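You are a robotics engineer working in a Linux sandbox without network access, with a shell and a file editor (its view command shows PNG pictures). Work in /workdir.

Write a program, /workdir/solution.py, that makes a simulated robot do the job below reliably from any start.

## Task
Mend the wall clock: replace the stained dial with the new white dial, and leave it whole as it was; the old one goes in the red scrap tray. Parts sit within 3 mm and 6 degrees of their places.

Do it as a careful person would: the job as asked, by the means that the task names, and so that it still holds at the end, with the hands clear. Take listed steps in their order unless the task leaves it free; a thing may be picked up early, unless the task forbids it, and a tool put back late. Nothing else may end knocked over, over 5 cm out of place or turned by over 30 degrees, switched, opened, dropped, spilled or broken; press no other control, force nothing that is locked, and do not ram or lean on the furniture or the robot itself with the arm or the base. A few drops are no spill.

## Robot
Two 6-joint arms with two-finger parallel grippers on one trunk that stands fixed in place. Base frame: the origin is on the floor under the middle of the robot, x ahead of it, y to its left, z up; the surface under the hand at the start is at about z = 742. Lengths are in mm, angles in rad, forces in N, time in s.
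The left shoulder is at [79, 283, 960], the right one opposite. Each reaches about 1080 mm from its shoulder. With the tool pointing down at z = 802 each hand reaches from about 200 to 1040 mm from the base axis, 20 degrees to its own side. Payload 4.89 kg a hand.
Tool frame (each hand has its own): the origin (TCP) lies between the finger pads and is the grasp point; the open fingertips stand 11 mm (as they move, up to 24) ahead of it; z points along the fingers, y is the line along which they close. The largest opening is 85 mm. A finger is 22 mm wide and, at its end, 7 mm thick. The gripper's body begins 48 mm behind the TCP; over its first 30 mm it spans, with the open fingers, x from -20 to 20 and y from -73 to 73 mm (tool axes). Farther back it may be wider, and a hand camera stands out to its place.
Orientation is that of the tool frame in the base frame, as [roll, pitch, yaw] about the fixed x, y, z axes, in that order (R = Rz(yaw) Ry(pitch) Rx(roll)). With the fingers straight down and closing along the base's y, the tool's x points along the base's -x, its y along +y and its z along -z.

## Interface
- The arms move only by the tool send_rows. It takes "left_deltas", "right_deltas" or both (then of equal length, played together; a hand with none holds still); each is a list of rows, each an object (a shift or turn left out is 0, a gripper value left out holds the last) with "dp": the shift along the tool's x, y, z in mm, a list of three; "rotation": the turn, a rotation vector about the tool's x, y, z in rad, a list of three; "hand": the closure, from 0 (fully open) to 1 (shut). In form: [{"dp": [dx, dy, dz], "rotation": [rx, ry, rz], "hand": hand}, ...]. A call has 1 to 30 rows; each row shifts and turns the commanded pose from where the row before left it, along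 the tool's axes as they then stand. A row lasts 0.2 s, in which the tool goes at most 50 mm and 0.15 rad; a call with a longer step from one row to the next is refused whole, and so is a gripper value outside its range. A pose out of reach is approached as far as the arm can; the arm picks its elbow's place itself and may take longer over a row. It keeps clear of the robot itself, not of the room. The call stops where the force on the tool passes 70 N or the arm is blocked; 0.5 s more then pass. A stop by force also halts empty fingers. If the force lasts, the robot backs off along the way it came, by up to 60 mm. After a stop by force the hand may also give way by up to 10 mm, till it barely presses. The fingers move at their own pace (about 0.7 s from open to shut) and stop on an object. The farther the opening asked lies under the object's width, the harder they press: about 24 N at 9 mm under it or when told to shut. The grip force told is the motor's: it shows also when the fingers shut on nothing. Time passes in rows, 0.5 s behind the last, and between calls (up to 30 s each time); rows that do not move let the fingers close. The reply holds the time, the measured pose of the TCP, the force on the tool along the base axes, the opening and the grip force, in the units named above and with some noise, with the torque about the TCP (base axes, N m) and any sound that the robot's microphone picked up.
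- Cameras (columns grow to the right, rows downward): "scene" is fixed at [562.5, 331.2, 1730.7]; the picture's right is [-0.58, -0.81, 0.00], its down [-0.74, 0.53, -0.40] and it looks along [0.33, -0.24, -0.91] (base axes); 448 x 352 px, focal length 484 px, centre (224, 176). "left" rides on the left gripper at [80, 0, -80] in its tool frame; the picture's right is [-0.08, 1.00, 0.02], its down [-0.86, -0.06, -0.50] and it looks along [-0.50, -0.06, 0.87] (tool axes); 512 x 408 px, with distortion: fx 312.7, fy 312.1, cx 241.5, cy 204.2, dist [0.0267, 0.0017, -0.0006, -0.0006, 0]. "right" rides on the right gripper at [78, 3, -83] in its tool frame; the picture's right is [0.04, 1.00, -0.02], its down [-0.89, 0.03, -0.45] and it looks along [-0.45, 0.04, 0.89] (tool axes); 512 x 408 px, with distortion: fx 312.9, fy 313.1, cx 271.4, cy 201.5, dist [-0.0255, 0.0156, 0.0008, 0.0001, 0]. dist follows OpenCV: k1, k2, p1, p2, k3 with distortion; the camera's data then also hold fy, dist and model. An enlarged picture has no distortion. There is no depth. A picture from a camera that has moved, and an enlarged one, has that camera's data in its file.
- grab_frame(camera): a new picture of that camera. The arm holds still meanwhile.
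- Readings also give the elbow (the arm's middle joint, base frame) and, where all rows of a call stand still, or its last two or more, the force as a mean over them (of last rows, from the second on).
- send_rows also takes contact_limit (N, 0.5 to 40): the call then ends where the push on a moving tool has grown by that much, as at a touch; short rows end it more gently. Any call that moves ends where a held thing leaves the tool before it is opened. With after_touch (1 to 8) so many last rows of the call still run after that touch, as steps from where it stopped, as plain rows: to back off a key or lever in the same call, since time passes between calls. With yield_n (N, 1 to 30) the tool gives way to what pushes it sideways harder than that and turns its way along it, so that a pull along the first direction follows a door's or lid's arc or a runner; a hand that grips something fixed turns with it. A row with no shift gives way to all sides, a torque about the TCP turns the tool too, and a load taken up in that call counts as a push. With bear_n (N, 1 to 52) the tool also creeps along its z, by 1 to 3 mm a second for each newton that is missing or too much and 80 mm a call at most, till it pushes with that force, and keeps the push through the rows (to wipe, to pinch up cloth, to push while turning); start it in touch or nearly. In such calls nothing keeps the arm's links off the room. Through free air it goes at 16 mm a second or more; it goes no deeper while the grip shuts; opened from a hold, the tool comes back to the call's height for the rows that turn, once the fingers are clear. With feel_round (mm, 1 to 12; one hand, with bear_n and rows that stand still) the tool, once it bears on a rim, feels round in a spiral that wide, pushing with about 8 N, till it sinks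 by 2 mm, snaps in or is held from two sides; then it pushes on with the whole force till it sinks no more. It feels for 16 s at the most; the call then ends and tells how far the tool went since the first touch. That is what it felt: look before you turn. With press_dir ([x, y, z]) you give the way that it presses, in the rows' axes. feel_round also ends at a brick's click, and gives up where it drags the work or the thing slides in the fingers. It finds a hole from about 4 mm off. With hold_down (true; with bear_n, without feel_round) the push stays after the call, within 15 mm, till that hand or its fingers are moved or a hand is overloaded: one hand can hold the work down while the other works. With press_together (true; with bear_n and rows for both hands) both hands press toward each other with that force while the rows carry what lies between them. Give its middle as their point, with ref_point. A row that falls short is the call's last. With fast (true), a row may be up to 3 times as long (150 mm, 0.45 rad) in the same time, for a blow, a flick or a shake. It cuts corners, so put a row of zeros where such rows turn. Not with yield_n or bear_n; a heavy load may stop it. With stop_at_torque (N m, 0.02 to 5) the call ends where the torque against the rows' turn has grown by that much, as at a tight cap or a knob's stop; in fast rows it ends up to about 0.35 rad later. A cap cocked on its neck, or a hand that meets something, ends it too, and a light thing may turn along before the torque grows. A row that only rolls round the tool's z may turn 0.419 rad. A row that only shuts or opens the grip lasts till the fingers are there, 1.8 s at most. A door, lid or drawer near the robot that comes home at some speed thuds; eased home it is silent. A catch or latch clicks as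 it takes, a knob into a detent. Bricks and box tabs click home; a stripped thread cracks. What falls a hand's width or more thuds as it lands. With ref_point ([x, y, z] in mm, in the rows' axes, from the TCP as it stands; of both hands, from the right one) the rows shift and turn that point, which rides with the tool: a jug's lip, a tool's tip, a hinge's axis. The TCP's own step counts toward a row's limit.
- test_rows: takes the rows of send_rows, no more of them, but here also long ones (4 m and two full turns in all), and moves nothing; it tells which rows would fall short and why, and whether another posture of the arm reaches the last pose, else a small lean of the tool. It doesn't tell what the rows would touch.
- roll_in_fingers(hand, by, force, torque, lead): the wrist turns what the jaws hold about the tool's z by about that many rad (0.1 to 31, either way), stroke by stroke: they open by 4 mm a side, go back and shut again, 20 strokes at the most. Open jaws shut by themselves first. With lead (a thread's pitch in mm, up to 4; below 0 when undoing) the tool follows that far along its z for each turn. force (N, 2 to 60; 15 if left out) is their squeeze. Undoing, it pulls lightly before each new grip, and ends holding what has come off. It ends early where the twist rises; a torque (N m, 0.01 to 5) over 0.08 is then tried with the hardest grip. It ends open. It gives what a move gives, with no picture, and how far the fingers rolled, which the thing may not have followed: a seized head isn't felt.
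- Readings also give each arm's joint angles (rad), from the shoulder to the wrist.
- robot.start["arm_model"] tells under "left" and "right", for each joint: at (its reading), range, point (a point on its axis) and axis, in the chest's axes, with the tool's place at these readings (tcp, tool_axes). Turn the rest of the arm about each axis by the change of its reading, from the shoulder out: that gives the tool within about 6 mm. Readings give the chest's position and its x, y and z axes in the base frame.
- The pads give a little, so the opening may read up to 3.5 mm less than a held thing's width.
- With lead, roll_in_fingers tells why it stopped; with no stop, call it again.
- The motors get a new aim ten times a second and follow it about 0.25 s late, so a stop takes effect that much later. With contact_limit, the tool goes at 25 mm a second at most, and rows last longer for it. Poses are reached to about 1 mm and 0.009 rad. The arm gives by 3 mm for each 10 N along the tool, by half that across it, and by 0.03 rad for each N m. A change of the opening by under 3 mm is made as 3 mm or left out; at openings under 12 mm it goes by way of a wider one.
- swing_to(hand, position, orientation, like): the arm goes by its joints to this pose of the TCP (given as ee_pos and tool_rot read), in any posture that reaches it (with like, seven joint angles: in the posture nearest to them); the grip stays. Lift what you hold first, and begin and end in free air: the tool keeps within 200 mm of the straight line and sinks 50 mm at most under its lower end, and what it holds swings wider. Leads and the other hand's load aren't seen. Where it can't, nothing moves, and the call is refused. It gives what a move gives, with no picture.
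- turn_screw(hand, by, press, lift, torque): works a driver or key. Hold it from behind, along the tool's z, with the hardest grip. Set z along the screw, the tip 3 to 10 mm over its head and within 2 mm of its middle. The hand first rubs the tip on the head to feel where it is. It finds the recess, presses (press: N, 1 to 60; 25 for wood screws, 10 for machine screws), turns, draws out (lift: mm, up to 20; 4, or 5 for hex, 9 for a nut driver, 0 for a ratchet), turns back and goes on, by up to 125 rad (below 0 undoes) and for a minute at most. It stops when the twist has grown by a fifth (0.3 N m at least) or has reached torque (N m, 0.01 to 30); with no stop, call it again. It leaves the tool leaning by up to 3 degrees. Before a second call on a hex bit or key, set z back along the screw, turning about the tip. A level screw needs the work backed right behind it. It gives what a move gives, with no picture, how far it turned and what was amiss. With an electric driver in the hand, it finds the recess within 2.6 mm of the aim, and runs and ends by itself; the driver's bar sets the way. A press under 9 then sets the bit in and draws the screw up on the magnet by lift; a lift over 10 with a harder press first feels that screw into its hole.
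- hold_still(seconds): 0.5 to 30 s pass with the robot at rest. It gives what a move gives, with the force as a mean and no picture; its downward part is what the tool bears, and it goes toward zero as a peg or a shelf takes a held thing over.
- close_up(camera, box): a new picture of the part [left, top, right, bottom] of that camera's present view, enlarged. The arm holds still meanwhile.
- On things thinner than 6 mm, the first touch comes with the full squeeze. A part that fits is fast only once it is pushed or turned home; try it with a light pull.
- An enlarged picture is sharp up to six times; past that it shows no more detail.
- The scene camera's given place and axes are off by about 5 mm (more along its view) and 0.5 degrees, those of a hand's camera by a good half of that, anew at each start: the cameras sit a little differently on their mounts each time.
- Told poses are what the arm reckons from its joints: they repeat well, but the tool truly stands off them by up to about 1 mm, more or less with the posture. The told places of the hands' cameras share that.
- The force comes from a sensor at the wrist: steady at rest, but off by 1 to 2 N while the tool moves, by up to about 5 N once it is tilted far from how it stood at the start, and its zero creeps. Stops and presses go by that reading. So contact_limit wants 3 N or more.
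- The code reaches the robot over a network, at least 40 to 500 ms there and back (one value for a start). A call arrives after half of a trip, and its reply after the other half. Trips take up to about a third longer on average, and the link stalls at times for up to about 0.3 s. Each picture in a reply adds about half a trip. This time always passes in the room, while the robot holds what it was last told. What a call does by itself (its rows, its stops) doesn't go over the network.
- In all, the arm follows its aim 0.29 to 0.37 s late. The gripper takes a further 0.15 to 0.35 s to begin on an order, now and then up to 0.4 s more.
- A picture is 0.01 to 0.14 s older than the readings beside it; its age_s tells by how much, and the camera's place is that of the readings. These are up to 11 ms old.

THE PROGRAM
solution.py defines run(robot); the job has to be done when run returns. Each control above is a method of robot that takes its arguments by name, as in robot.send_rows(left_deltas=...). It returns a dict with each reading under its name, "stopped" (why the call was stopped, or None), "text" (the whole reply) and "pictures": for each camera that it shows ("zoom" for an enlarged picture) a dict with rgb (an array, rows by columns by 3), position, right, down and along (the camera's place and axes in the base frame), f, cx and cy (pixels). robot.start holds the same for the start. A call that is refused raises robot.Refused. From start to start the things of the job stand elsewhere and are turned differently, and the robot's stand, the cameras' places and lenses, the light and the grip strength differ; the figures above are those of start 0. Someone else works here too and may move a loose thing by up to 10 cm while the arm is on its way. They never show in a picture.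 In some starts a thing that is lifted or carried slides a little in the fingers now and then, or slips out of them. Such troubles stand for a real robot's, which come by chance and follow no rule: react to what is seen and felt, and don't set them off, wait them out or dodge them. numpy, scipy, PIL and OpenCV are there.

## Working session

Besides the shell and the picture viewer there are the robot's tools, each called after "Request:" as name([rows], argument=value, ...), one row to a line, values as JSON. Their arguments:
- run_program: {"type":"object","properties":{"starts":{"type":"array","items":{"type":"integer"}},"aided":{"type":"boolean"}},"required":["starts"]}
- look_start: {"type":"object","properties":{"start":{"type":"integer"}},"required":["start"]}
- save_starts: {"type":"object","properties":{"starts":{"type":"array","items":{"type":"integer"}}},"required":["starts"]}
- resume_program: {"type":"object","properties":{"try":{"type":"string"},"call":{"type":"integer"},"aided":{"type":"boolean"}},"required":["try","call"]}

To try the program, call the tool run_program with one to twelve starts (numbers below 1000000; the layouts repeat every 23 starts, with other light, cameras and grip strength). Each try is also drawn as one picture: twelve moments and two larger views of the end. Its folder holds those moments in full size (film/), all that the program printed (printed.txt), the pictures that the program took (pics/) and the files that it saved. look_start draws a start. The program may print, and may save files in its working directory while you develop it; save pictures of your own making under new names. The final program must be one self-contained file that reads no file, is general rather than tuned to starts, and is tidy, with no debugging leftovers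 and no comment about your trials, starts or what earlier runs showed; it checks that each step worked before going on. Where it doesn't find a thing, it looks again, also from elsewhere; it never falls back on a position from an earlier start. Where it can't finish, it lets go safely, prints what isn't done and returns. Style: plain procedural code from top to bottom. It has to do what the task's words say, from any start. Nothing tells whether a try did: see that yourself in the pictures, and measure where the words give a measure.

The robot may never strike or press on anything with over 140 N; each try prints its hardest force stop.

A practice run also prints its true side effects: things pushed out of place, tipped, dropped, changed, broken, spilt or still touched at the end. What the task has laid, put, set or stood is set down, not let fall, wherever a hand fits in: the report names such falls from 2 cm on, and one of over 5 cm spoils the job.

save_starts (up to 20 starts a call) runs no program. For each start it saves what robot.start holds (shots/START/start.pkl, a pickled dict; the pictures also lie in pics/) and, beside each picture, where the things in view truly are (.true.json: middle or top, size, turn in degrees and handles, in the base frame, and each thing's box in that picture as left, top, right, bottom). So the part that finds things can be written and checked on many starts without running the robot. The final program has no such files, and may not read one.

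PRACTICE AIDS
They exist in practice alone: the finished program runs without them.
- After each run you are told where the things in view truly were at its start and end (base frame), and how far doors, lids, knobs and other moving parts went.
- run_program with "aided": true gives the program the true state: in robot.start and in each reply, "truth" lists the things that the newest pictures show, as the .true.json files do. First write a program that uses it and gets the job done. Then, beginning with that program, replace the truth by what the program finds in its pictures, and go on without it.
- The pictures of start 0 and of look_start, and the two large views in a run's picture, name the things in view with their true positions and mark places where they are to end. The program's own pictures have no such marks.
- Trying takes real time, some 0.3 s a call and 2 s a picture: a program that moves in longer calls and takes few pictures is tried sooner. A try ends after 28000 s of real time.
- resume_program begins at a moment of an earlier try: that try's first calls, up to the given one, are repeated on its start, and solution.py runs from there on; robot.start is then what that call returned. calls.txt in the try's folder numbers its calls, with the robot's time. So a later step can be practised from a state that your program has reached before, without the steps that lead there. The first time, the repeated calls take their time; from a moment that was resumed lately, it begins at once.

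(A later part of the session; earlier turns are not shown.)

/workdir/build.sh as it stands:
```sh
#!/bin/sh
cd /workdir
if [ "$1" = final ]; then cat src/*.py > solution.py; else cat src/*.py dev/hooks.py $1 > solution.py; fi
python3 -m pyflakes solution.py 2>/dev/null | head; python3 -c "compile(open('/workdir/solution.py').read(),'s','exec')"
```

```bash
cd /workdir && cat src/60_find.py
```

```text
# ---------------------------------------------------------------- finding things

FLAT = [3, 3, 0.5, 0, 0, 0.1]
FREE = [3, 3, 3, 0.04, 0.04, 0.1]
FAIR_MARK, GOOD_MARK = 0.42, 0.5


def set_clock(w, pose):
    change = pose @ inverse(w.pose["case"])
    for name in ["case"] + w.stack:
        w.pose[name] = change @ w.pose[name]


def spot_clock(w, view):
    """Find the clock and its rough size in a picture from afar."""
    eye = place_of(view.pose)
    rise = eye[2] - w.bench
    seeds = scatter(level((820, 100, w.bench)), 520, 6, heights=(-0.05 * rise, 0, 0.05 * rise))
    pose, mark = search(w, view, clock_shape(w), seeds, 6, [4, 4, 0.025 * rise, 0, 0, 0])
    if mark < FAIR_MARK:
        return False
    ratio = rise / (eye[2] - pose[2, 3])
    w.scale *= ratio
    w.pose["case"] = level(eye + ratio * (place_of(pose) - eye))
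    w.pose.update({name: seat_of(w, name) for name in w.stack})
    return True


def survey_clock(w):
    """Measure the clock's pose and size, the bench's height and the main hand's camera, from several sides."""
    shape, top = clock_shape(w), 50 * UP * w.scale
    sighted = target = place_of(w.pose["case"]) + top
    outward = np.arctan2(*(target - w.shoulder[w.main])[1::-1])
    views, rays = [], []
    for turn, lean, distance in ((0, 0, 230), (1.3, -0.4, 200), (0, -0.4, 200), (-1.5, 0.2, 200), (-0.7, 0, 260), (0.7, 0, 260)):
        view = go_and_see(w, w.main, target, distance, outward + np.pi + turn, lean)
        pose, mark = search(w, view, shape, scatter(level(target - top), 120, 4, heights=(-12, 0, 12)), 4, [3, 3, 6, 0, 0, 0])
        if mark > FAIR_MARK:
            if views and np.linalg.norm(place_of(pose) + top - target) > 25:
                views, rays = [], []
            target = place_of(pose) + top
            views.append(view)
            rays.append(target - place_of(view.pose))
        if len(views) == 4:
            break
    if len(views) < 3:
        raise Setback("the clock was not seen well from near")
    eyes, rays = np.array([place_of(view.pose) for view in views]), np.array(rays)
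    *middle, ratio = np.linalg.lstsq(np.c_[np.tile(np.eye(3), (len(views), 1)), -rays.ravel()], eyes.ravel(), rcond=None)[0]
    w.scale *= ratio
    foot = np.array(middle) - top * ratio
    noon, _ = max((read_noon(w, view, level(foot + 32 * UP * w.scale)) for view in views), key=lambda result: result[1])
    pose = level(foot, yaw_of(noon))

    def poses_at(x):
        cameras = [inverse(view.told @ w.tweak[w.main] @ frame(x[5:8], x[8:])) for view in views]
        clock = pose @ level(x[:3], x[3]) @ np.diag([w.scale + x[4]] * 3 + [1])
        return [camera @ clock for camera in cameras] + [camera @ view.tool for camera, view in zip(cameras, views)]

    x = fit([(view, shape) for view in views] + [finger_sight(view) for view in views], poses_at,
            [5, 5, 5, 0.05, 0.03, 2, 2, 2, 0.01, 0.01, 0.01], reach=2.5)
    w.tweak[w.main] = w.tweak[w.main] @ frame(x[5:8], x[8:])
    w.scale += x[4]
    w.pose["case"] = w.turn_read_at = pose @ level(x[:3], x[3])
    w.pose.update({name: seat_of(w, name) for name in w.stack})
    w.bench = w.pose["case"][2, 3]
    for view in views:
        view.pose = view.told @ w.tweak[w.main]
    if min(mark_of(w, view, shape, w.pose["case"]) for view in views) < GOOD_MARK:
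        raise Setback("the pictures of the clock do not agree")


def align_scene_camera(w, view):
    """Shift the scene camera's place so that it sees the clock where it was measured."""
    seeds = scatter(w.pose["case"], 36, 4, heights=(-15, 0, 15))
    pose, mark = search(w, view, clock_shape(w), seeds, 4, [3, 3, 6, 0, 0, 0], tries=1)
    if mark > FAIR_MARK:
        view.pose = frame(place_of(w.pose["case"]) - place_of(pose)) @ view.pose
        w.tweak["scene"] = inverse(view.told) @ view.pose


def read_clock_turn(w, view):
    """Update how the clock is turned, from its dial or else from the case's own marks."""
    dials = [name for name in w.stack if name in DIALS]
    if dials:
        pose, match = read_noon(w, view, w.pose[dials[0]])
        pose = refine(w, [view], clock_shape(w), pose @ inverse(w.pose[dials[0]]) @ w.pose["case"], [0, 0, 0, 0, 0, 0.02])
        sure = match > 0.3
    else:
        marks = make_shape([NOON_MARKS], SHAPES["case"].tubes)
        turned = scatter(w.pose["case"], 0, 1, np.arange(-0.7, 0.7, 0.01))
        pose, mark = search(w, view, marks, turned, 1.5, [0.3, 0.3, 0, 0, 0, 0.01], tries=2)
        sure = mark > GOOD_MARK
    if sure:
        set_clock(w, level(place_of(w.pose["case"]), yaw_of(pose)))
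        w.turn_read_at = w.pose["case"]
    return sure


def track_clock(w, views):
    """Update the clock's pose from these pictures, the first of them a wide one. Returns whether it is now known."""
    shape = clock_shape(w)
    for reach, spacing in ((4, 2), (140, 4)):
        pose, mark = search(w, views[0], shape, scatter(w.pose["case"], reach, spacing), spacing, [2, 2, 0, 0, 0, 0], tries=1 + reach // 40)
        if mark > FAIR_MARK:
            break
    else:
        return False
    post_in_view = flatten(views[0], apply(pose, 63 * w.scale * UP[None])[None])[1].all()
    if not post_in_view and apart(pose, w.pose["case"]) < 4:
        return True
    set_clock(w, pose)
    if apart(pose, w.turn_read_at) > 2.5 and not read_clock_turn(w, views[0]):
        return False
    set_clock(w, refine(w, views, shape, w.pose["case"], [1, 1, 0, 0, 0, 0]))
    return post_in_view


def red_footprint(w, view, points):
    """For points on the bench: 1 where the red tray may stand, -1 where it does not, 0 where that is hidden."""
    red, other = True, False
    for height in (TRAY_FLOOR, TRAY_RIM):
        colours, seen = flatten(view, points + height * UP)
        colours = cv2.GaussianBlur(colours, (0, 0), 0.8) + 4
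        paleness = colours[..., 1] / colours[..., 0]
        reddish = (paleness < min(0.62, 0.8 * np.percentile(paleness[seen], 70) if seen.any() else 0)) & (colours[..., 2] > 0.62 * colours[..., 1])
        red, other = red & reddish & seen, other | (~reddish & seen)
    return red.astype(np.float32) - other


def spot_tray(w, view):
    red = ndimage.binary_opening(ndimage.binary_fill_holes(red_footprint(w, view, map_plane(w.bench)) > 0), disc(8))
    labels, count = ndimage.label(red)
    if not count:
        return False
    cells = MAP_CELLS[labels == 1 + np.bincount(labels.ravel())[1:].argmax()]
    middle, size, degrees = cv2.minAreaRect(cells.astype(np.float32))
    if min(size) < 130 * w.scale or max(size) > 260 or len(cells) * CELL ** 2 < 0.9 * size[0] * size[1]:
        return False
    w.pose["tray"], w.tray_size = level((*middle, w.bench), np.radians(degrees)), np.array(size)
    return True


def track_tray(w, view):
    """Update the tray's pose from a picture that shows part of it."""
    steps = np.arange(-260, 261, 2.0)
    shifts = grid(steps, steps, [0]).reshape(len(steps), -1, 3)
    results = []
    for turn in np.radians(np.arange(-45, 46, 2.5)):
        pose = w.pose["tray"] @ level((0, 0, 0), turn)
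        footprint = red_footprint(w, view, apply(pose, shifts))
        cover = ndimage.uniform_filter(footprint, 2 * np.round(w.tray_size / 4 - 0.5) + 1, mode="constant")
        merit = cover - 1e-4 * np.linalg.norm(shifts, axis=2) - 0.02 * abs(turn)
        results.append((merit.max(), pose @ frame(shifts.reshape(-1, 3)[merit.argmax()])))
    merit, pose = max(results, key=lambda result: result[0])
    if merit > 0.08:
        w.pose["tray"] = pose
    return merit > 0.08


def is_white(w, view, pose):
    """Whether the dial at this pose has the white face."""
    colours, seen = flatten(view, apply(pose, (np.arange(12, 30, 2)[:, None, None] * heading(np.arange(0, 6.28, 0.2)) + 3 * UP) * w.scale))
    return seen.any() and np.median(colours[seen][:, 2] / (colours[seen][:, 0] + 1)) > 0.68


def finish_dial(w, view, name, pose, spread):
    """A dial's pose with its 12 read off the numerals, or None if this is not that dial."""
    pose, match = read_noon(w, view, pose)
    if match < 0.3 or is_white(w, view, pose) != (name == "white dial"):
        return None
    return refine(w, [view], DIAL, pose, spread)


def spot_white_dial(w, camera):
    """Find the white dial: enlarge the palest round patches in a camera's picture till one shows its face."""
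    colours, seen = flatten(w.last_view[camera], map_plane(w.bench + 6))
    pale, seen = np.log(colours[..., 2] + 10) * seen, seen.astype(np.float32)
    inner, around = (cv2.filter2D(np.dstack([pale, seen]), -1, kernel / kernel.sum()) for kernel in
                     (disc(52), disc(96) & ~np.pad(disc(76), 5)))
    merit = (inner[..., 0] / (inner[..., 1] + 1e-3) - around[..., 0] / (around[..., 1] + 1e-3)) * (inner[..., 1] > 0.7) * (around[..., 1] > 0.3)
    merit[np.linalg.norm(MAP_CELLS - place_of(w.pose["case"])[:2], axis=2) < 150] = 0
    for _ in range(3):
        spot = level((*MAP_CELLS.reshape(-1, 2)[merit.argmax()], w.bench))
        merit[np.linalg.norm(MAP_CELLS - place_of(spot)[:2], axis=2) < 80] = 0
        view = look_closely(w, camera, apply(spot, grid((-75, 75), (-75, 75), [0])))
        pose, mark = search(w, view, DIAL, scatter(spot, 24, 2), 2, [3, 3, 5, 0, 0, 0])
        pose = finish_dial(w, view, "white dial", pose, FLAT) if mark > 0.4 else None
        if pose is not None:
            w.pose["white dial"] = level((*pose[:2, 3], w.bench), yaw_of(pose))
            return True
    return False


def corners_of(w, name, pose, margin):
    middles, radii, heights = bulk_of(w, name, np.eye(4))
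    return apply(pose, grid((-radii[0] - margin, (middles[:, 0] + radii).max()), (-radii[0] - margin, radii[0] + margin), (0, heights[0])))


def find_lying(w, hand, view, name):
    """Update the pose of a loose part from a wide picture, near its last place or farther off."""
    last, shape = w.pose[name], SHAPES[name]
    spacing = 2 if name in SMALL else 3
    on_bench = level((*last[:2, 3], w.bench), yaw_of(last))
    for start, reach, turn in ((last, 14, 0.2), (on_bench, 130, 0.8), (on_bench, 200, 3.1)):
        turns = np.arange(-turn, turn + 0.01, 0.2) if name in POINTERS else (0,)
        pose, mark = search(w, view, shape, scatter(start, reach, spacing, turns), spacing, FLAT[:5] + [0.1 * (name in POINTERS)])
        if mark < FAIR_MARK:
            continue
        near = view
        if name in SMALL:
            near = look_closely(w, hand, corners_of(w, name, pose, 8))
            pose = refine(w, [near], shape, pose, FLAT[:5] + [0.1 * (name in POINTERS)])
        elif name in DIALS:
            pose = finish_dial(w, view, name, pose, FLAT)
        if pose is not None and mark_of(w, near, shape, pose) > GOOD_MARK:
            w.pose[name] = pose
            return True
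    return False


def locate(w, hand, name):
    """Find a part or the tray: from where the hand is, then from other places."""
    def found(view):
        if name == "tray":
            return track_tray(w, view)
        return track_clock(w, [view]) if name in ["case"] + w.stack else find_lying(w, hand, view, name)

    if found(look(w, hand)):
        return
    spot = np.array([*w.pose[name][:2, 3], w.bench])
    for distance, yaw in ((280, np.pi), (260, np.pi / 2), (260, -np.pi / 2), (380, np.pi)):
        if found(go_and_see(w, hand, spot, distance, yaw)):
            return
    raise Setback(f"the {name} was not found")


def measure_grip(w, view):
    """Update how the held part sits in the fingers."""
    name, pose = w.held, view.tool @ inverse(w.grip)
    axis = w.grip[2, :3]
    pivot = view.tool @ frame((0, 0, 19), (0, np.arctan2(axis[0], axis[2]), 0))
    if name in SMALL:
        turns = np.arange(-0.3, 0.31, 0.1) if name in POINTERS else [0]
        slips = grid(np.arange(-9, 9.1, 1.5), [0], np.arange(-6, 6.1, 2), [0], np.arange(-0.6, 0.61, 0.15), turns)
        spacing, spread = 1.5, [1.5, 0.4, 1.5, 0.01, 0.1, 0.1 * (name in POINTERS)]
    else:
        slips = grid(np.arange(-12, 13, 4), [0], (-4, 0, 4), (-0.08, 0, 0.08), np.arange(-0.6, 0.61, 0.075), (-0.06, 0, 0.06))
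        spacing, spread = 3, [2, 1, 2, 0.04, 0.05, 0.04]
    seeds = pivot @ frame(slips[:, :3], slips[:, 3:]) @ inverse(pivot) @ pose
    found, mark = search(w, view, SHAPES[name], seeds, spacing, spread, pivot)
    if name in DIALS:
        found = finish_dial(w, view, name, found, FREE)
    elif name not in POINTERS:
        found = found @ level((0, 0, 0), yaw_of(inverse(found) @ pose))
    if found is None or mark < FAIR_MARK:
        raise Setback(f"the {name} is not to be seen in the fingers")
    w.pose[name], w.grip = found, inverse(found) @ view.tool


def take_stock(w):
    """Find the clock, the white dial and the tray, and map the bench."""
    first = {hand: make_view(w, hand, w.robot.start["pictures"][hand]) for hand in HANDS}
    for hand in HANDS:
        move(w, hand, [rest_pose(w, hand)], 40, 85)
    for hand in HANDS:
        align_to_fingers(w, hand, [first[hand], look(w, hand)])
    if not any(spot_clock(w, look(w, camera)) for camera in ("scene", *HANDS)):
        raise Setback("the clock was not found")
    w.main = min(HANDS, key=lambda hand: np.linalg.norm(place_of(w.pose["case"]) - w.shoulder[hand]))
    map_bench(w, [*w.last_view.values(), *first.values()])
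    survey_clock(w)
    rest(w, w.main)
    align_scene_camera(w, look(w, "scene"))
    views = [w.last_view["scene"], *first.values(), *(look(w, hand) for hand in HANDS)]
    for name in ("tray", "white dial"):
        for camera, aside in (("scene", 0), ("left", 280), ("right", -280), ("left", 0), ("right", -450)):
            if camera in HANDS:
                go_and_see(w, camera, place_of(w.pose["case"]) + [40, aside, 0], 420, np.pi)
            if spot_tray(w, w.last_view[camera]) if name == "tray" else spot_white_dial(w, camera):
                break
        else:
            raise Setback(f"the {name} was not found")
    map_bench(w, views)
```

```bash
cd /workdir && cat src/70_task.py
```

```text
# ---------------------------------------------------------------- handling parts

WALL_FLARE = 0.195
ARM_STIFFNESS = 2.2
WIDTH = {"bezel": 25.0, "cap": 16.0, "hour hand": 18.0, "minute hand": 18.0, "stained dial": 3.0, "white dial": 3.0}


def opening(w, name):
    return 13.0 if name in DIALS else WIDTH[name] * w.scale + 14


def pinches(places, yaws, rolls, leans, depth):
    """Tool poses whose pads, however they lean, are centred on `places` and reach `depth` below them."""
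    side, slant = np.where(leans < 0, -1.0, 1.0), np.maximum(np.abs(leans), 1e-6)
    ahead = np.minimum(21 * np.cos(slant) - np.maximum(0, depth - 21 * np.sin(slant)) * np.tan(slant), depth / np.tan(slant))
    low_corner = np.c_[-side * (ahead - depth * np.tan(slant)) / 2, 0 * side, np.full(len(side), -depth)]
    return (level(places, yaws) @ frame(turn=np.outer(rolls, [1, 0, 0])) @ frame(low_corner) @ FINGERS_DOWN
            @ frame(turn=np.outer(leans, [0, 1, 0])) @ frame(np.outer(side, [10.5, 0, 0])))


def grips_for(w, name):
    """The ways to hold a part, as tool poses in its frame, with a cost for each."""
    s = w.scale
    if name in SMALL:
        askew = (0, -0.35, 0.35) if name in POINTERS else np.arange(-2, 4) * np.pi / 6
        end, askew, leans = grid((0, np.pi), askew, (0, -0.15, 0.15, -0.3, 0.3)).T
        top = (10 if name in POINTERS else 11) * s
        grips = pinches(top * UP, end + askew, 0 * leans, leans, top - 1.6)
        costs = 6 * np.abs(leans) + 2.0 * (askew != 0) + 0.6 * (end == 0)
    else:
        leans = [0] if name == "bezel" else (-0.3, -0.15, 0, 0.2, 0.4, 0.6, 0.8)
        where, side, leans = grid(np.radians(np.arange(30, 331, 10)), (-1, 1), leans).T
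        radius, top, depth, flare = (73.2, 30, 11, 0) if name == "bezel" else (63.4, 16, 13 * s - 1.5, WALL_FLARE)
        grips = pinches((radius * heading(where) + top * UP) * s, where + side * np.pi / 2, side * flare, leans, depth)
        costs = 4 * leans ** 2 + 2 * np.maximum(0, -leans)
    return grips @ frame((0, 0, -tip_length(WIDTH[name] * s))), costs


def touches(w, hand, points, leans):
    """Tool poses that put the shut fingertips on points, from all sides, with a cost for each."""
    which, yaws, leans = grid(np.arange(len(points)), np.radians(np.arange(0, 360, 15)), leans).T
    tools = pinches(points[which.astype(int)], yaws, 0 * leans, leans, 0.01) @ frame((0, 0, -tip_length(0)))
    return tools, 2 * leans ** 2 + strain(w, hand, raised(tools, 3), 0, terrain(w))


def helping_touches(w, helper, points):
    """Touches for the second hand, which leans away to its own side."""
    tools, costs = touches(w, helper, points, np.r_[-8:-3, 4:12] / 10)
    return tools, costs + 4 + 4 * SIDE[helper] * unit(tools[:, :2, 2])[:, 1]


def side_by_side(tools, gap, others, costs):
    """The best of the second hand's poses, and their costs beside each of the first hand's poses."""
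    best = np.argsort(costs)[:250]
    room = room_between(tools, gap, others[best])
    return others[best], np.where(room > 5, costs[best] + np.maximum(0, 22 - room) / 6, np.inf)


def steadying_poses(w, helper, name):
    """Poses in which the second hand holds the clock down, near its middle, while this part is pulled off; and their costs."""
    s, case = w.scale, w.pose["case"]
    spots = np.vstack([radius * heading(np.radians(np.arange(15, 360, 30))) + 35 * UP for radius in (27, 34, 42)])
    if name == "bezel":
        spots = np.vstack([spots, 70.7 * UP])
    tools, costs = helping_touches(w, helper, apply(case, spots * s))
    costs += np.repeat(np.hypot(spots[:, 0], spots[:, 1]), len(costs) // len(spots)) / 7
    points = apply(inverse(case) @ tools, gripper_points(0))
    over_rim = np.where(np.hypot(points[..., 0], points[..., 1]) > 60 * s - 4, points[..., 2], 200).min(1) - (57 if name == "bezel" else 40) * s
    return tools, costs + np.where(over_rim > 10, np.maximum(0, 18 - over_rim) / 5, np.inf)


def tray_places(w, grips):
    """Poses of the old dial in the tray that leave room for its tab and the outer finger: by turn and by grip."""
    turns = level((0, 0, 0), np.radians(np.arange(0, 360, 10)))[:, None]
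    dial = np.vstack([65 * heading(np.radians(np.arange(0, 360, 10))), grid([75], (-6, 6), [0])]) * w.scale
    finger = apply(grips, grid((-11, 11), (-20, 20), (0, 20)))
    points = apply(turns, np.concatenate([np.tile(dial, (len(grips), 1, 1)), finger], 1))[..., :2]
    room = (w.tray_size - 2 * TRAY_WALL - np.ptp(points, axis=2)).min(-1) / 2
    middles = np.concatenate([-(points.min(2) + points.max(2)) / 2, np.full(room.shape + (1,), TRAY_FLOOR)], -1)
    return w.pose["tray"] @ frame(middles) @ turns, np.maximum(0, min(12, room.max()) - room) / 3


def places_for(w, name, goal, grips):
    """The part's possible poses at a goal ("clock", "tray" or "bench"), by place and by grip, and their costs."""
    if goal == "tray":
        return tray_places(w, grips)
    if goal == "clock":
        poses, costs = seat_of(w, name)[None], np.zeros(1)
    else:
        poses, costs = parking_places(w, name, (0, -0.8, 0.8), 150)
        costs = costs + np.abs(wrap(yaw_of(poses) - yaw_of(w.pose[name])))
    return np.repeat(poses[:, None], len(grips), 1), np.repeat(costs[:, None], len(grips), 1)


def reach_costs(w, hand, name, tools, ignoring=None):
    """The cost of handling a part at these tool poses and just above them."""
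    return strain(w, hand, tools, opening(w, name), terrain(w, [name, ignoring])) / 2 + strain(w, hand, raised(tools, 60)) / 2


def whereabouts(w, name):
    if apart(w.pose[name], w.pose["case"]) < 80 * w.scale:
        return "clock"
    inside = np.abs(place_of(inverse(w.pose["tray"]) @ w.pose[name])[:2]) < w.tray_size / 2
    return "tray" if inside.all() else "bench"


def plan_move(w, name, goal):
    """Choose the hand, the grip and the place for taking a part to its goal.

    Where no grip serves both ends, the plan leads to a place on the bench from which one does."""
    grips, grip_costs = grips_for(w, name)
    hands = HANDS if name in DIALS else [w.main]
    places, place_costs = places_for(w, name, goal, grips)
    taking = {hand: grip_costs + (hand != w.main) + reach_costs(w, hand, name, w.pose[name] @ grips)
              for hand in HANDS}
    if name in CLICKING and name in w.stack:
        taking[w.main] += np.minimum(30, side_by_side(w.pose[name] @ grips, WIDTH[name], *steadying_poses(w, OTHER[w.main], name))[1].min(1))
    leaving = {hand: place_costs + reach_costs(w, hand, name, places @ grips, goal) for hand in hands}
    plans = []
    for hand in hands:
        costs = taking[hand] + leaving[hand]
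        place, grip = np.unravel_index(costs.argmin(), costs.shape)
        plans.append((costs.min(), hand, grips[grip], goal, places[place, grip]))
    if min(plan[0] for plan in plans) > (5 if name in DIALS else 1e6):
        stops, stop_costs = parking_places(w, name, np.radians(np.arange(0, 360, 30)), 600)
        there = {hand: reach_costs(w, hand, name, stops[:, None] @ grips) for hand in HANDS}
        onward = np.min([(there[hand] + grip_costs + (hand != w.main) + leaving[hand].min(0)).min(1) for hand in hands], axis=0)
        for hand in HANDS:
            costs = 2 + taking[hand] + there[hand] + (stop_costs + np.minimum(onward, 30))[:, None]
            place, grip = np.unravel_index(costs.argmin(), costs.shape)
            plans.append((costs.min(), hand, grips[grip], "bench", stops[place]))
    cost, *plan = min(plans, key=lambda each: each[0])
    if not np.isfinite(cost):
        raise Setback(f"no grip takes the {name} to the {goal}")
    return plan


def holding(w, hand):
    gap = w.now[hand + "_finger_gap"]
    return 0.7 < gap < 8 if w.held in DIALS else abs(gap - WIDTH[w.held] * w.scale) < 4


def touch(w, hand, tool):
    """Lower the shut fingers till they touch, which should be at this pose."""
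    move(w, hand, [raised(tool, 7)], 4, contact_limit=5)
    settle(w, hand, raised(tool, 7))
    if not follow(w, hand, [raised(tool, -6)], 1, contact_limit=4):
        raise Setback("the fingers did not meet the clock")


def bear(w, hand, force):
    """Press straight down with this force, till the hand is moved again."""
    send(w, hand, [{}] * 12, bear_n=force, press_dir=(-w.aim[hand][2, :3]).tolist(), hold_down=True)
    w.aim[hand] = raised(tool_pose(w, hand), -w.now[hand + "_force"][2] / ARM_STIFFNESS)


def way_in(tool):
    """The poses by which the second hand comes in from its side to just over a pose."""
    over = raised(tool, 10)
    return [frame(-50 * unit(over[:3, 2] * [1, 1, 0])) @ over @ frame((0, 0, -80)), over @ frame((0, 0, -45)), over]


def lend_hand(w, helper, tool):
    """Bring the second hand's shut fingers to touch the clock beside the first."""
    aside, *rest_of_way = way_in(tool)
    move(w, helper, route(w, helper, aside, 85), 40, 0)
    move(w, helper, rest_of_way, 5, contact_limit=8)
    touch(w, helper, tool)


def withdraw(w, helper):
    """Take the second hand off the clock and out of the way."""
    aside, back, over = way_in(tool_pose(w, helper))
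    follow(w, helper, [raised(over, 3)], 3)
    follow(w, helper, [back, aside], 12)
    w.aim[helper] = tool_pose(w, helper)
    rest(w, helper)


def pull_off(w, hand, name):
    """Pull the held part out of its catch, while the other hand holds the clock down."""
    helper, start, slack = OTHER[hand], w.aim[hand], w.now[hand + "_force"][2]
    tools, (costs,) = side_by_side(start[None], WIDTH[name], *steadying_poses(w, helper, name))
    if not np.isfinite(costs.min()):
        raise Setback("the other hand cannot hold the clock down")
    free, height, pull = False, 0, 0
    try:
        lend_hand(w, helper, tools[costs.argmin()])
        for hold, hardest_pull in ((20, 12), (52, 55)):
            bear(w, helper, hold)
            while not free and pull < hardest_pull and height < 44:
                height += 2
                move(w, hand, [raised(start, height)], 0.7)
                pull = slack - w.now[hand + "_force"][2]
                free = "pop" in w.heard or (height_over(w, hand, start) > 4 and pull < 5)
            if free:
                return
        raise Setback(f"the {name} did not come off")
    finally:
        if not free:
            follow(w, hand, [start], 2)
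        withdraw(w, helper)


def pick_up(w, name, goal):
    """Take a part and lift it clear. Returns the hand, and the goal and place that the grip was chosen for."""
    for _ in range(4):
        hand, grip, next_goal, place = plan_move(w, name, goal)
        expected = w.pose[name] @ grip
        travel(w, hand, raised(expected, 55), opening(w, name) + (16 if name in SMALL else 0))
        locate(w, hand, name)
        tool = w.pose[name] @ grip
        if apart(tool, w.aim[hand]) < 15 and np.linalg.norm(turn_of(inverse(tool) @ w.aim[hand])) < 0.15 and np.isfinite(strain(w, hand, tool)):
            break
    else:
        raise Setback(f"the {name} was never where it had been seen")
    move(w, hand, [raised(tool, 45), raised(tool, 20)], 10, opening(w, name))
    settle(w, hand, raised(tool, 20))
    if follow(w, hand, [tool], 4, contact_limit=5) and w.now[hand + "_ee_pos"][2] > tool[2, 3] + 2.5:
        raise Setback(f"the fingers met something above the {name}")
    w.held, w.holder, w.heard = name, hand, ""
    set_gap(w, hand, 0)
    w.grip = inverse(w.pose[name]) @ tool_pose(w, hand)
    if not holding(w, hand):
        w.held = None
        set_gap(w, hand, opening(w, name))
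        raise Setback(f"the fingers missed the {name}")
    if name in w.stack:
        if name in CLICKING:
            pull_off(w, hand, name)
        else:
            move(w, hand, [raised(w.aim[hand], 7)], 0.7)
        w.stack.remove(name)
        move(w, hand, [raised(tool, w.bench + 63 * w.scale + 8 - w.pose[name][2, 3])], 4)
    else:
        move(w, hand, [raised(w.aim[hand], 20)], 5)
    return hand, next_goal, place


def hover_height(w, goal, place):
    """How far over its place a part is held for the last look."""
    if goal == "clock":
        return w.bench + 63 * w.scale + 24 - place[2, 3]
    return 45.0


def look_past_load(w, hand, goal):
    """Measure how the held part sits. Returns the pictures, less what that part hides."""
    views = [look(w, hand)]
    if w.held in SMALL:
        points = corners_of(w, w.held, views[0].tool @ inverse(w.grip), 10)
        if goal == "clock":
            points = np.vstack([points, apply(w.pose["case"], grid((-10, 10), (-10, 10), (45, 63)) * w.scale)])
        views.append(look_closely(w, hand, points))
    measure_grip(w, views[-1])
    return [behind(w, view, w.held) for view in views]


def vantage(w, hand, view, above, goal):
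    """A tool pose near `above` from which fingers and load, as this view shows them, hide least of the goal."""
    if goal == "tray":
        groups = [apply(w.pose["tray"], grid((-0.5, 0, 0.5), (-0.5, 0, 0.5), [1]) * [*w.tray_size, TRAY_RIM])] * 3
    else:
        groups = [apply(w.pose["case"], edges[:, :3] * w.scale) for edges in (line(32 * UP, 66 * UP, 5), NOON_MARKS, circle(75, 32, 20))]
    tools = scatter(above, 160, 20, (0, -0.6, 0.6), (0, 40, 80))
    cameras = inverse(tools @ inverse(view.tool) @ view.pose)
    clear = cv2.erode(view.clear, np.ones((21, 21)))
    hidden = sum(1 - sample(clear, pixels(view, apply(cameras, points))).mean(1) for points in groups)
    costs = (strain(w, hand, tools, 0, terrain(w, [w.held])) + 5 * hidden + apart(tools, above) / 200 + apart(tools, w.aim[hand]) / 400
             + np.abs(wrap(yaw_of(tools) - yaw_of(above))) + (tools[:, 2, 3] - above[2, 3]) / 50)
    return tools[costs.argmin()]


def line_up(w, hand, goal, place):
    """Bring the held part over its place, checking both by sight. Returns the place as it now is."""
    name, host = w.held, {"clock": "case", "tray": "tray"}.get(goal)
    on_host = inverse(w.pose[host]) @ place if host else None
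    goal_known = not (goal == "clock" and name in DIALS)
    views = None if goal_known else look_past_load(w, hand, None)
    for _ in range(7):
        above = raised(place, hover_height(w, goal, place)) @ w.grip
        if not np.isfinite(strain(w, hand, place @ w.grip)):
            raise Setback(f"the {name} cannot be put there as it is held")
        travel(w, hand, above if goal_known else vantage(w, hand, views[0], above, goal))
        views = look_past_load(w, hand, goal)
        if host:
            goal_known = track_clock(w, views) if goal == "clock" else track_tray(w, views[0])
            place = w.pose[host] @ on_host
        change = inverse(w.aim[hand]) @ raised(place, hover_height(w, goal, place)) @ w.grip
        if goal_known and np.linalg.norm(place_of(change)) < 8 and np.linalg.norm(turn_of(change)) < 0.15:
            return place
    raise Setback(f"the {name} could not be lined up with its place")


def height_over(w, hand, tool):
    return w.now[hand + "_ee_pos"][2] - tool[2, 3]


def let_go(w, hand):
    name = w.held
    w.pose[name] = tool_pose(w, hand) @ inverse(w.grip)
    set_gap(w, hand, opening(w, name))
    w.held = None
    clear = w.aim[hand] @ frame((0, 0, -12))
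    move(w, hand, [clear, raised(clear, 43)], 7)


def set_down(w, hand, place):
    """Lower the held part till it stands on the bench or in the tray, and let go."""
    name, tool = w.held, place @ w.grip
    move(w, hand, [raised(tool, 40)], 6)
    touched = follow(w, hand, [raised(tool, 4)], 4, contact_limit=4) or follow(w, hand, [raised(tool, -5)], 0.8, contact_limit=3)
    if not touched or not holding(w, hand) or height_over(w, hand, tool) > 4:
        w.bad_spots.append(place)
        raise Setback(f"the {name} did not come to stand at the right height")
    let_go(w, hand)
    w.pose[name] = level((*w.pose[name][:2, 3], place[2, 3]), yaw_of(w.pose[name]))
    locate(w, hand, name)


def seat_error(w, name):
    """How far a part is off its seat: sideways, in height, in tilt and in turn."""
    off = inverse(seat_of(w, name)) @ w.pose[name]
    return np.array([np.hypot(*off[:2, 3]), abs(off[2, 3]), tilt_of(off), abs(yaw_of(off))])


def inspect(w, hand, name):
    """Measure how the part last put on sits on the clock."""
    views = [look(w, hand)]
    if name in SMALL:
        views.append(look_closely(w, hand, corners_of(w, name, seat_of(w, name), 14)))
    if not track_clock(w, views):
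        raise Setback("the clock is not where it was")
    shape = clock_shape(w, name)
    if name in SMALL:
        seeds = scatter(seat_of(w, name), 0, 1, np.arange(-0.6, 0.61, 0.04) if name in POINTERS else (0,), np.arange(0, 9))
        pose, mark = search(w, views[-1], shape, seeds, 1, [0.1, 0.1, 1, 0.005, 0.005, 0.04 * (name in POINTERS)], tries=2)
    else:
        pose, mark = search(w, views[0], shape, scatter(seat_of(w, name), 4, 2), 2, [1, 1, 2, 0.03, 0.03, 0], tries=1)
        pose = finish_dial(w, views[0], name, pose, FREE) if name in DIALS else pose
    if pose is None or mark < 0.35:
        w.stack.remove(name)
        raise Setback(f"the {name} is not to be seen on the clock")
    w.pose[name] = pose
    if (seat_error(w, name) > [2, 1.8, 0.035, 0.06]).any():
        raise Setback(f"the {name} does not sit true")


def press_home(w, hand, name):
    """Press on a part with shut fingers, harder each time, till it snaps in: on the bezel, from both sides at once."""
    helper, top = OTHER[hand], place_of(w.pose[name]) + BULK[name][0][3] * w.scale * UP
    across = (70 * w.scale if name == "bezel" else 0) * unit(np.array([[0.4, SIDE[hand], 0]]))
    tools, costs = touches(w, hand, top + across, (-0.2, 0, 0.2, 0.4, 0.6))
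    costs += np.abs(wrap(yaw_of(tools) - yaw_of(w.aim[hand]))) / 4
    if name == "bezel":
        others, pairs = side_by_side(tools, 0, *helping_touches(w, helper, top - across))
        costs += pairs.min(1)
    if not np.isfinite(costs.min()):
        raise Setback(f"the {name} is out of reach for pressing")
    tool = tools[costs.argmin()]
    travel(w, hand, raised(tool, 30), 0)
    try:
        touch(w, hand, tool)
        if name == "bezel":
            lend_hand(w, helper, others[pairs[costs.argmin()].argmin()])
        for force in (6, 12, 20, 30, 40, 52):
            for presser in (HANDS if name == "bezel" else [hand]):
                bear(w, presser, force)
            if snapped(w):
                return
        raise Setback(f"the {name} did not snap in")
    finally:
        follow(w, hand, [raised(tool, 6)], 3)
        if apart(w.aim[helper], rest_pose(w, helper)) > 5:
            withdraw(w, helper)
        follow(w, hand, [raised(tool, 50)], 10)
        w.aim[hand] = tool_pose(w, hand)


def snapped(w):
    return "snap" in w.heard or "click" in w.heard


def mount(w, hand, place):
    """Lower the held part over the post onto its seat, press it home if it clicks on, and let go."""
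    name, tool = w.held, place @ w.grip
    entry = 9 if name == "bezel" else w.bench + 63 * w.scale + 3 - place[2, 3]
    move(w, hand, [raised(tool, height_over(w, hand, tool) - 5)], 4)
    move(w, hand, [raised(tool, entry)], 4, contact_limit=6)
    settle(w, hand, raised(tool, entry))
    w.heard = ""
    if name in CLICKING:
        follow(w, hand, [raised(tool, -3)], 0.8, contact_limit=8)
    else:
        if not all(follow(w, hand, [raised(tool, 2)], step, contact_limit=7) for step in (1.6, 0.8, 0.8)):
            follow(w, hand, [raised(tool, -1.5)], 0.5, contact_limit=3)
    if not holding(w, hand) or height_over(w, hand, tool) > 2.5:
        raise Setback(f"the {name} did not go down to its seat")
    let_go(w, hand)
    w.pose[name] = seat_of(w, name)
    w.stack.append(name)
    inspect(w, hand, name)
    if name in CLICKING and not snapped(w):
        press_home(w, hand, name)


def recover(w):
    """After a setback: put down whatever is still held."""
    hand, name = w.holder, w.held
    if name is None:
        return
    if name in w.stack:
        let_go(w, hand)
    elif not holding(w, hand):
        pose = tool_pose(w, hand) @ inverse(w.grip)
        w.pose[name], w.held = level((*pose[:2, 3], w.bench), yaw_of(pose)), None
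    else:
        places, costs = places_for(w, name, "bench", w.grip[None])
        costs = costs + reach_costs(w, hand, name, places @ w.grip)
        set_down(w, hand, line_up(w, hand, "bench", places[costs.argmin(), 0]))


def bring(w, name, goal):
    """Take a part to the "bench", the "tray" or its seat on the "clock", trying again after setbacks."""
    for _ in range(7):
        try:
            recover(w)
            hand, next_goal, place = pick_up(w, name, goal)
            place = line_up(w, hand, next_goal, place)
            if next_goal == "clock":
                mount(w, hand, place)
            else:
                set_down(w, hand, place)
            if next_goal == goal and whereabouts(w, name) == goal:
                return
        except Setback as setback:
            print(f"{name}: {setback}")
    raise Setback(f"the {name} could not be brought to the {goal}")


def new_world(robot):
    """All that the program knows, as it stands before it has looked at anything."""
    start = robot.start
    w = SimpleNamespace(robot=robot, now=start, heard="", held=None, holder=None, grip=None, bad_spots=[],
                        bench=BENCH_ABOUT, scale=1.0, pose={"case": np.eye(4)},
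                        stack=["stained dial", "hour hand", "minute hand", "cap", "bezel"],
                        tweak={camera: np.eye(4) for camera in ("scene", *HANDS)}, mount={}, last_view={})
    w.pose.update({name: seat_of(w, name) for name in w.stack})
    w.aim = {hand: tool_pose(w, hand) for hand in HANDS}
    w.shoulder = {hand: np.add(start["chest position"], start["arm_model"][hand]["point"][0]) for hand in HANDS}
    return w


def run(robot):
    w = new_world(robot)
    steps = [("bezel", "bench"), ("cap", "bench"), ("minute hand", "bench"), ("hour hand", "bench"),
             ("stained dial", "tray"), ("white dial", "clock"), ("hour hand", "clock"), ("minute hand", "clock"),
             ("cap", "clock"), ("bezel", "clock")]
    try:
        take_stock(w)
        while steps:
            bring(w, *steps[0])
            steps.pop(0)
    except (Setback, robot.Refused) as setback:
        print(f"Stopped: {setback}. Not done: " + ", ".join(f"{name} to the {goal}" for name, goal in steps))
    for hand in HANDS:
        rest(w, hand)
```

```bash
cd /workdir && cat dev/hooks.py dev/off.py dev/mkresume.py tools/f.sh tools/sub.py; ls runs
```

```text
# ======================= DEV HOOKS
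import pickle, time, traceback, builtins
np.set_printoptions(precision=2, suppress=True, linewidth=220)
_LOG = open('log.txt', 'w'); _TRACE = open('trace.pkl', 'wb'); _S = SimpleNamespace(n=0, truth={}, w=None, views=0, t=0, fmax=0, fresh=set())
_TN = {'clock case': 'case', 'brass hand cap': 'cap', 'cream bezel': 'bezel', 'red scrap tray': 'tray'}
def log(*a): _LOG.write(' '.join(map(str, a)) + '\n'); _LOG.flush()
def print(*a): log('!!!', *a); builtins.print(f'[{_S.n}]', *a)
def _dump(x): pickle.dump(x, _TRACE); _TRACE.flush()
def _truth(r):
    if r.get('truth'): _S.fresh = set()
    for t in r.get('truth') or []:
        if 'centre' in t:
            n = _TN.get(t['name'], t['name']); n = 'bezel' if 'bezel' in n else 'cap' if 'hand cap' in n else n
            _S.truth[n] = t; _S.fresh.add(n)
def _tp(n):
    t = _S.truth[n]; a = np.radians(t['yaw'] + 90)
    return level(np.array([*t['centre'][:2], t['foot_top_z'][0]]) - (n != 'tray') * heading(a) * (t['size'][1] - t['size'][0]) / 2, a)
def _cmp(w, n):
    if n not in w.pose: return f'{n}: unknown'
    s = f"{n} at {place_of(w.pose[n])} yaw {np.degrees(yaw_of(w.pose[n])):.1f} tilt {np.degrees(tilt_of(w.pose[n])):.1f}"
    if n in _S.fresh: s += f"  ERR {place_of(w.pose[n]) - place_of(_tp(n))} yaw {np.degrees(wrap(yaw_of(w.pose[n]) - yaw_of(_tp(n)))):.1f} truetilt {_S.truth[n]['tilt']}"
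    return s
class _Spy:
    def __init__(s, robot): s.r, s.start, s.Refused = robot, robot.start, robot.Refused; _truth(s.start)
    def __getattr__(s, name):
        def call(**kw):
            r = getattr(s.r, name)(**kw); _S.n += 1; _truth(r)
            if name in ('grab_frame', 'close_up'): return r
            _S.t = r['time']
            extra = [l for l in r['text'].split('\n') if not l.startswith(('left', 'right', 'chest', 'time', 'hardest', 'stops so', 'stopped', 'truth'))]
            for h in HANDS:
                if h + '_deltas' in kw or kw.get('hand') == h:
                    rows = kw.get(h + '_deltas', [])
                    log(f"      #{_S.n} t={r['time']:.0f} {h[0]} {len(rows)}r {({k: v for k, v in kw.items() if 'deltas' not in k and k != 'press_dir'} or '')} p={r[h+'_ee_pos']} F={r[h+'_force']} gap={r[h+'_finger_gap']}/{r[h+'_grasp_force']:.0f}" + (f" otherF={r[OTHER[h]+'_force']} {r[OTHER[h]+'_ee_pos']}" if np.linalg.norm(r[OTHER[h]+'_force']) > 4 else ''), (r['stopped'] or '').split('; the commanded')[0][:220], [e[:110] for e in extra if e and e not in (r['stopped'] or '')] or '')
            return r
        return call
def _light(x):
    if isinstance(x, SimpleNamespace) and hasattr(x, 'rgb'): return ('view', x.id, x.pose, cv2.imencode('.png', (x.clear * 255).astype(np.uint8))[1].tobytes())
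    if isinstance(x, (list, tuple)): return [_light(v) for v in x]
    if isinstance(x, dict): return {k: _light(v) for k, v in x.items() if k not in ('pictures', 'truth', 'text', 'arm_model')}
    if isinstance(x, np.ndarray) and x.size > 5000: return ('packed', cv2.imencode('.png', x.astype(np.uint16))[1].tobytes())
    return x
_make_view = make_view
def make_view(w, camera, picture):
    v = _make_view(w, camera, picture); v.id = _S.views; _S.views += 1
    _dump(('view', v.id, _S.n, camera, {k: x for k, x in vars(v).items() if k not in ('rgb', 'clear', 'fields')}, cv2.imencode('.png', v.rgb.astype(np.uint8))[1].tobytes(), {n: _S.truth[n] for n in _S.fresh}, _light(v)[3]))
    return v
def _spy(name, tell, snap=True, before=None):
    if name not in globals(): return
    inner = globals()[name]
    def outer(w, *a, **k):
        _S.w = w; t0 = time.process_time()
        if snap: _dump(('call', name, _S.n, _light({k: v for k, v in vars(w).items() if k != 'robot'}), _light(a)))
        if before: log(before(w, *a))
        r = inner(w, *a, **k)
        if tell: log(f"  {name} [{time.process_time() - t0:.1f}s] {tell(w, r, *a)}")
        return r
    globals()[name] = outer
_spy('search', lambda w, r, v, sh, seeds, *a: f"  v{v.id} n={len(seeds)} mark {r[1]:.2f}", False)
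_spy('read_noon', lambda w, r, v, *a: f"  v{v.id} match {r[1]:.2f}", False)
_spy('spot_clock', lambda w, r, *a: f"{r} scale {w.scale:.3f} " + _cmp(w, 'case'))
_spy('survey_clock', lambda w, r, *a: f"scale {w.scale:.4f} true {_S.truth.get('case', {'size': [0, 0]})['size'][1] / 229.3:.4f} tweak {place_of(w.tweak[w.main])} " + _cmp(w, 'case'))
_spy('track_clock', lambda w, r, *a: f"{r} " + _cmp(w, 'case'))
_spy('read_clock_turn', lambda w, r, *a: f"{r} " + _cmp(w, 'case'))
_spy('spot_tray', lambda w, r, *a: f"{r} " + _cmp(w, 'tray') + f" size {getattr(w, 'tray_size', 0)}")
_spy('track_tray', lambda w, r, *a: f"{r} " + _cmp(w, 'tray'))
_spy('spot_white_dial', lambda w, r, *a: f"{r} " + _cmp(w, 'white dial'))
_spy('find_lying', lambda w, r, h, v, n: f"{r} " + _cmp(w, n))
_spy('measure_grip', lambda w, r, *a: _cmp(w, w.held) + f" intool {place_of(inverse(w.grip))}")
_spy('inspect', lambda w, r, h, n: _cmp(w, n) + f" seat {seat_error(w, n) * [1, 1, 57.3, 57.3]}")
_spy('map_bench', lambda w, r, *a: f"front {w.front} wall {w.wall}")
_spy('plan_move', lambda w, r, n, g: f"{r[0]} -> {r[2]} {place_of(r[3])} grip {place_of(r[1])} lean {np.pi - tilt_of(r[1]):.2f}")
_spy('bring', None, True, lambda w, n, g: f"===== {n} -> {g}   (call {_S.n}, t={_S.t})")
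for _n in ('mount', 'set_down', 'line_up', 'press_home', 'pull_off'): _spy(_n, None, True, lambda w, *a, _n=_n: f" -- {_n}")
_run = run
def run(robot):
    try: _run(_Spy(robot))
    except Exception: print(traceback.format_exc()[-900:])
    log(f"END t={_S.t} cpu={time.process_time():.0f} views={_S.views}")
import sys,glob,pickle,json,time; sys.path[:0]=['/workdir/tools']
from tile import tile
for f in sorted(glob.glob('/workdir/src/*.py')): exec(compile(open(f).read(),f,'exec'))
np.set_printoptions(precision=2,suppress=True,linewidth=200)
def shot(s):
    st=pickle.load(open(f'/workdir/shots/{s}/start.pkl','rb')); T={}
    for f in glob.glob(f'/workdir/shots/{s}/pics/*.true.json'):
        for t in json.load(open(f))['things']: T[t['name']]=t
    w=SimpleNamespace(now=st,tweak={c:np.eye(4) for c in('scene','left','right')},mount={},scale=1.0,pose={},stack=[],last_view={},bench=742.,held={})
    return w,{c:make_view(w,c,st['pictures'][c]) for c in('scene','left','right')},T
def draw(w,view,items,k=2):
    im=cv2.resize((view.rgb*(0.6+0.4*view.clear[...,None])+(1-view.clear[...,None])*[0,0,50]).astype(np.uint8),None,fx=k,fy=k)
    for shape,pose in items:
        M=to_camera(w,view,pose); e=outline(shape,place_of(inverse(M)))
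        for u in np.clip(pixels(view,apply(M,e[:,:3])),-999,9999): cv2.circle(im,tuple(np.round((u*k+(k-1)/2)*16).astype(int).tolist()),26,(0,255,255),-1,cv2.LINE_AA,4)
    return im
class Trace:
    def __init__(s, d):
        d=glob.glob(f'/workdir/runs/{d}*')[0]; f=open(d+'/trace.pkl','rb'); s.views={}; s.calls=[]
        while True:
            try: r=pickle.load(f)
            except Exception: break
            if r[0]=='view': s.views[r[1]]=r
            else: s.calls.append(r)
    def view(s,i,pose=None,clear=None):
        r=s.views[i]; dec=lambda b:cv2.imdecode(np.frombuffer(b,np.uint8),-1).astype(np.float32)
        v=SimpleNamespace(**r[4],rgb=dec(r[5]),clear=dec(clear or r[7])/255,fields={}); v.n=r[2]; v.camera=r[3]; v.truth=r[6]
        if pose is not None: v.pose=pose
        return v
    def heavy(s,x):
        if isinstance(x,tuple) and len(x) and isinstance(x[0],str) and x[0]=='view': return s.view(*x[1:])
        if isinstance(x,tuple) and len(x) and isinstance(x[0],str) and x[0]=='packed': return cv2.imdecode(np.frombuffer(x[1],np.uint8),-1).astype(float)
        if isinstance(x,list): return [s.heavy(v) for v in x]
        if isinstance(x,dict): return {k:s.heavy(v) for k,v in x.items()}
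        return x.copy() if isinstance(x,np.ndarray) else x
    def state(s,c):
        w=SimpleNamespace(**s.heavy(c[3])); w.n=c[2]; w.trace=s
        return (w,*s.heavy(c[4]))
    def each(s,name,n=None):
        for c in s.calls:
            if c[1]==name and n in (None,c[2]): yield s.state(c)
    def at(s,name,n=None): return next(s.each(name,n))
def _next(w,zoom):
    for i,r in w.trace.views.items():
        if r[2]>w.n and (r[4]['dist'] is None and r[4]['fx']>500 or r[4]['dist'] is None and r[3]!='scene')==zoom:
            w.n=r[2]; return w.trace.view(i)
def look(w,camera):
    w.last_view[camera]=_next(w,False); return w.last_view[camera]
def look_closely(w,camera,points): return _next(w,True)
def true_pose(v,n):
    t=v.truth[n]; a=np.radians(t['yaw']+90)
    return level(np.array([*t['centre'][:2],t['foot_top_z'][0]])-(n!='tray')*heading(a)*(t['size'][1]-t['size'][0])/2,a)
import sys,os,base64,zlib; sys.path.insert(0,'/workdir/dev')
from off import *
run_,fn,n,body=sys.argv[1:5]
T=Trace(run_); w,*args=T.at(fn,int(n)); d=vars(w); d.pop('trace'); d['last_view']={}
args=[a for a in args if not hasattr(a,'rgb')]
blob=base64.b64encode(zlib.compress(pickle.dumps((d,args))))
open('/workdir/tmp/res.py','w').write(open(body).read()+f'''
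import base64, zlib
def _run(robot):
    d, args = pickle.loads(zlib.decompress(base64.b64decode({blob!r})))
    w = SimpleNamespace(**d); w.robot = robot; _S.n = {n}
    if "left_ee_pos" in robot.start: w.now = robot.start
    body(w, *args)
''')
os.system('/workdir/build.sh tmp/res.py')
f() { awk -v a=$2 -v b=$3 '{ if (match($0,/#[0-9]+/)) n=substr($0,RSTART+1,RLENGTH-1)+0; if (n>=a && n<=b) print }' /workdir/runs/$1/log.txt | sed 's/^ *//; s/stopped in row/ST/; s/; the commanded pose.*measured one//; s/ ([a-z]* hand): the force on the tool changed by as much as was asked//; s/.contact_limit.: /lim/; s/, /,/g; s/  */ /g; s/ \[[0-9.]*s\]//' | cut -c1-200; }
g() { f "$@" | grep -v '^search\|^read_noon'; }
def sub(f,a,b):
    f='/workdir/'+f
    s=open(f).read(); assert s.count(a)==1,(f,a,s.count(a)); open(f,'w').write(s.replace(a,b))
import re
def swap(f,name,new):
    f='/workdir/'+f
    s=open(f).read(); a=s.index(f'def {name}('); m=re.search(r'\n\n\n(?=\S)|\n*\Z',s[a:]); open(f,'w').write(s[:a]+new.strip('\n')+s[a+m.start():])
002_start0
003_start0
004_start0
005_start0
005_start4
006_start0
007_start0
008_start0
008_start2
008_start4
009_start0
009_start1
009_start2
009_start4
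010_start0
010_start1
010_start2
010_start4
011_start0
012_start1
013_start1
```

```bash
cd /workdir && ./build.sh
```

```text
(no output)
```

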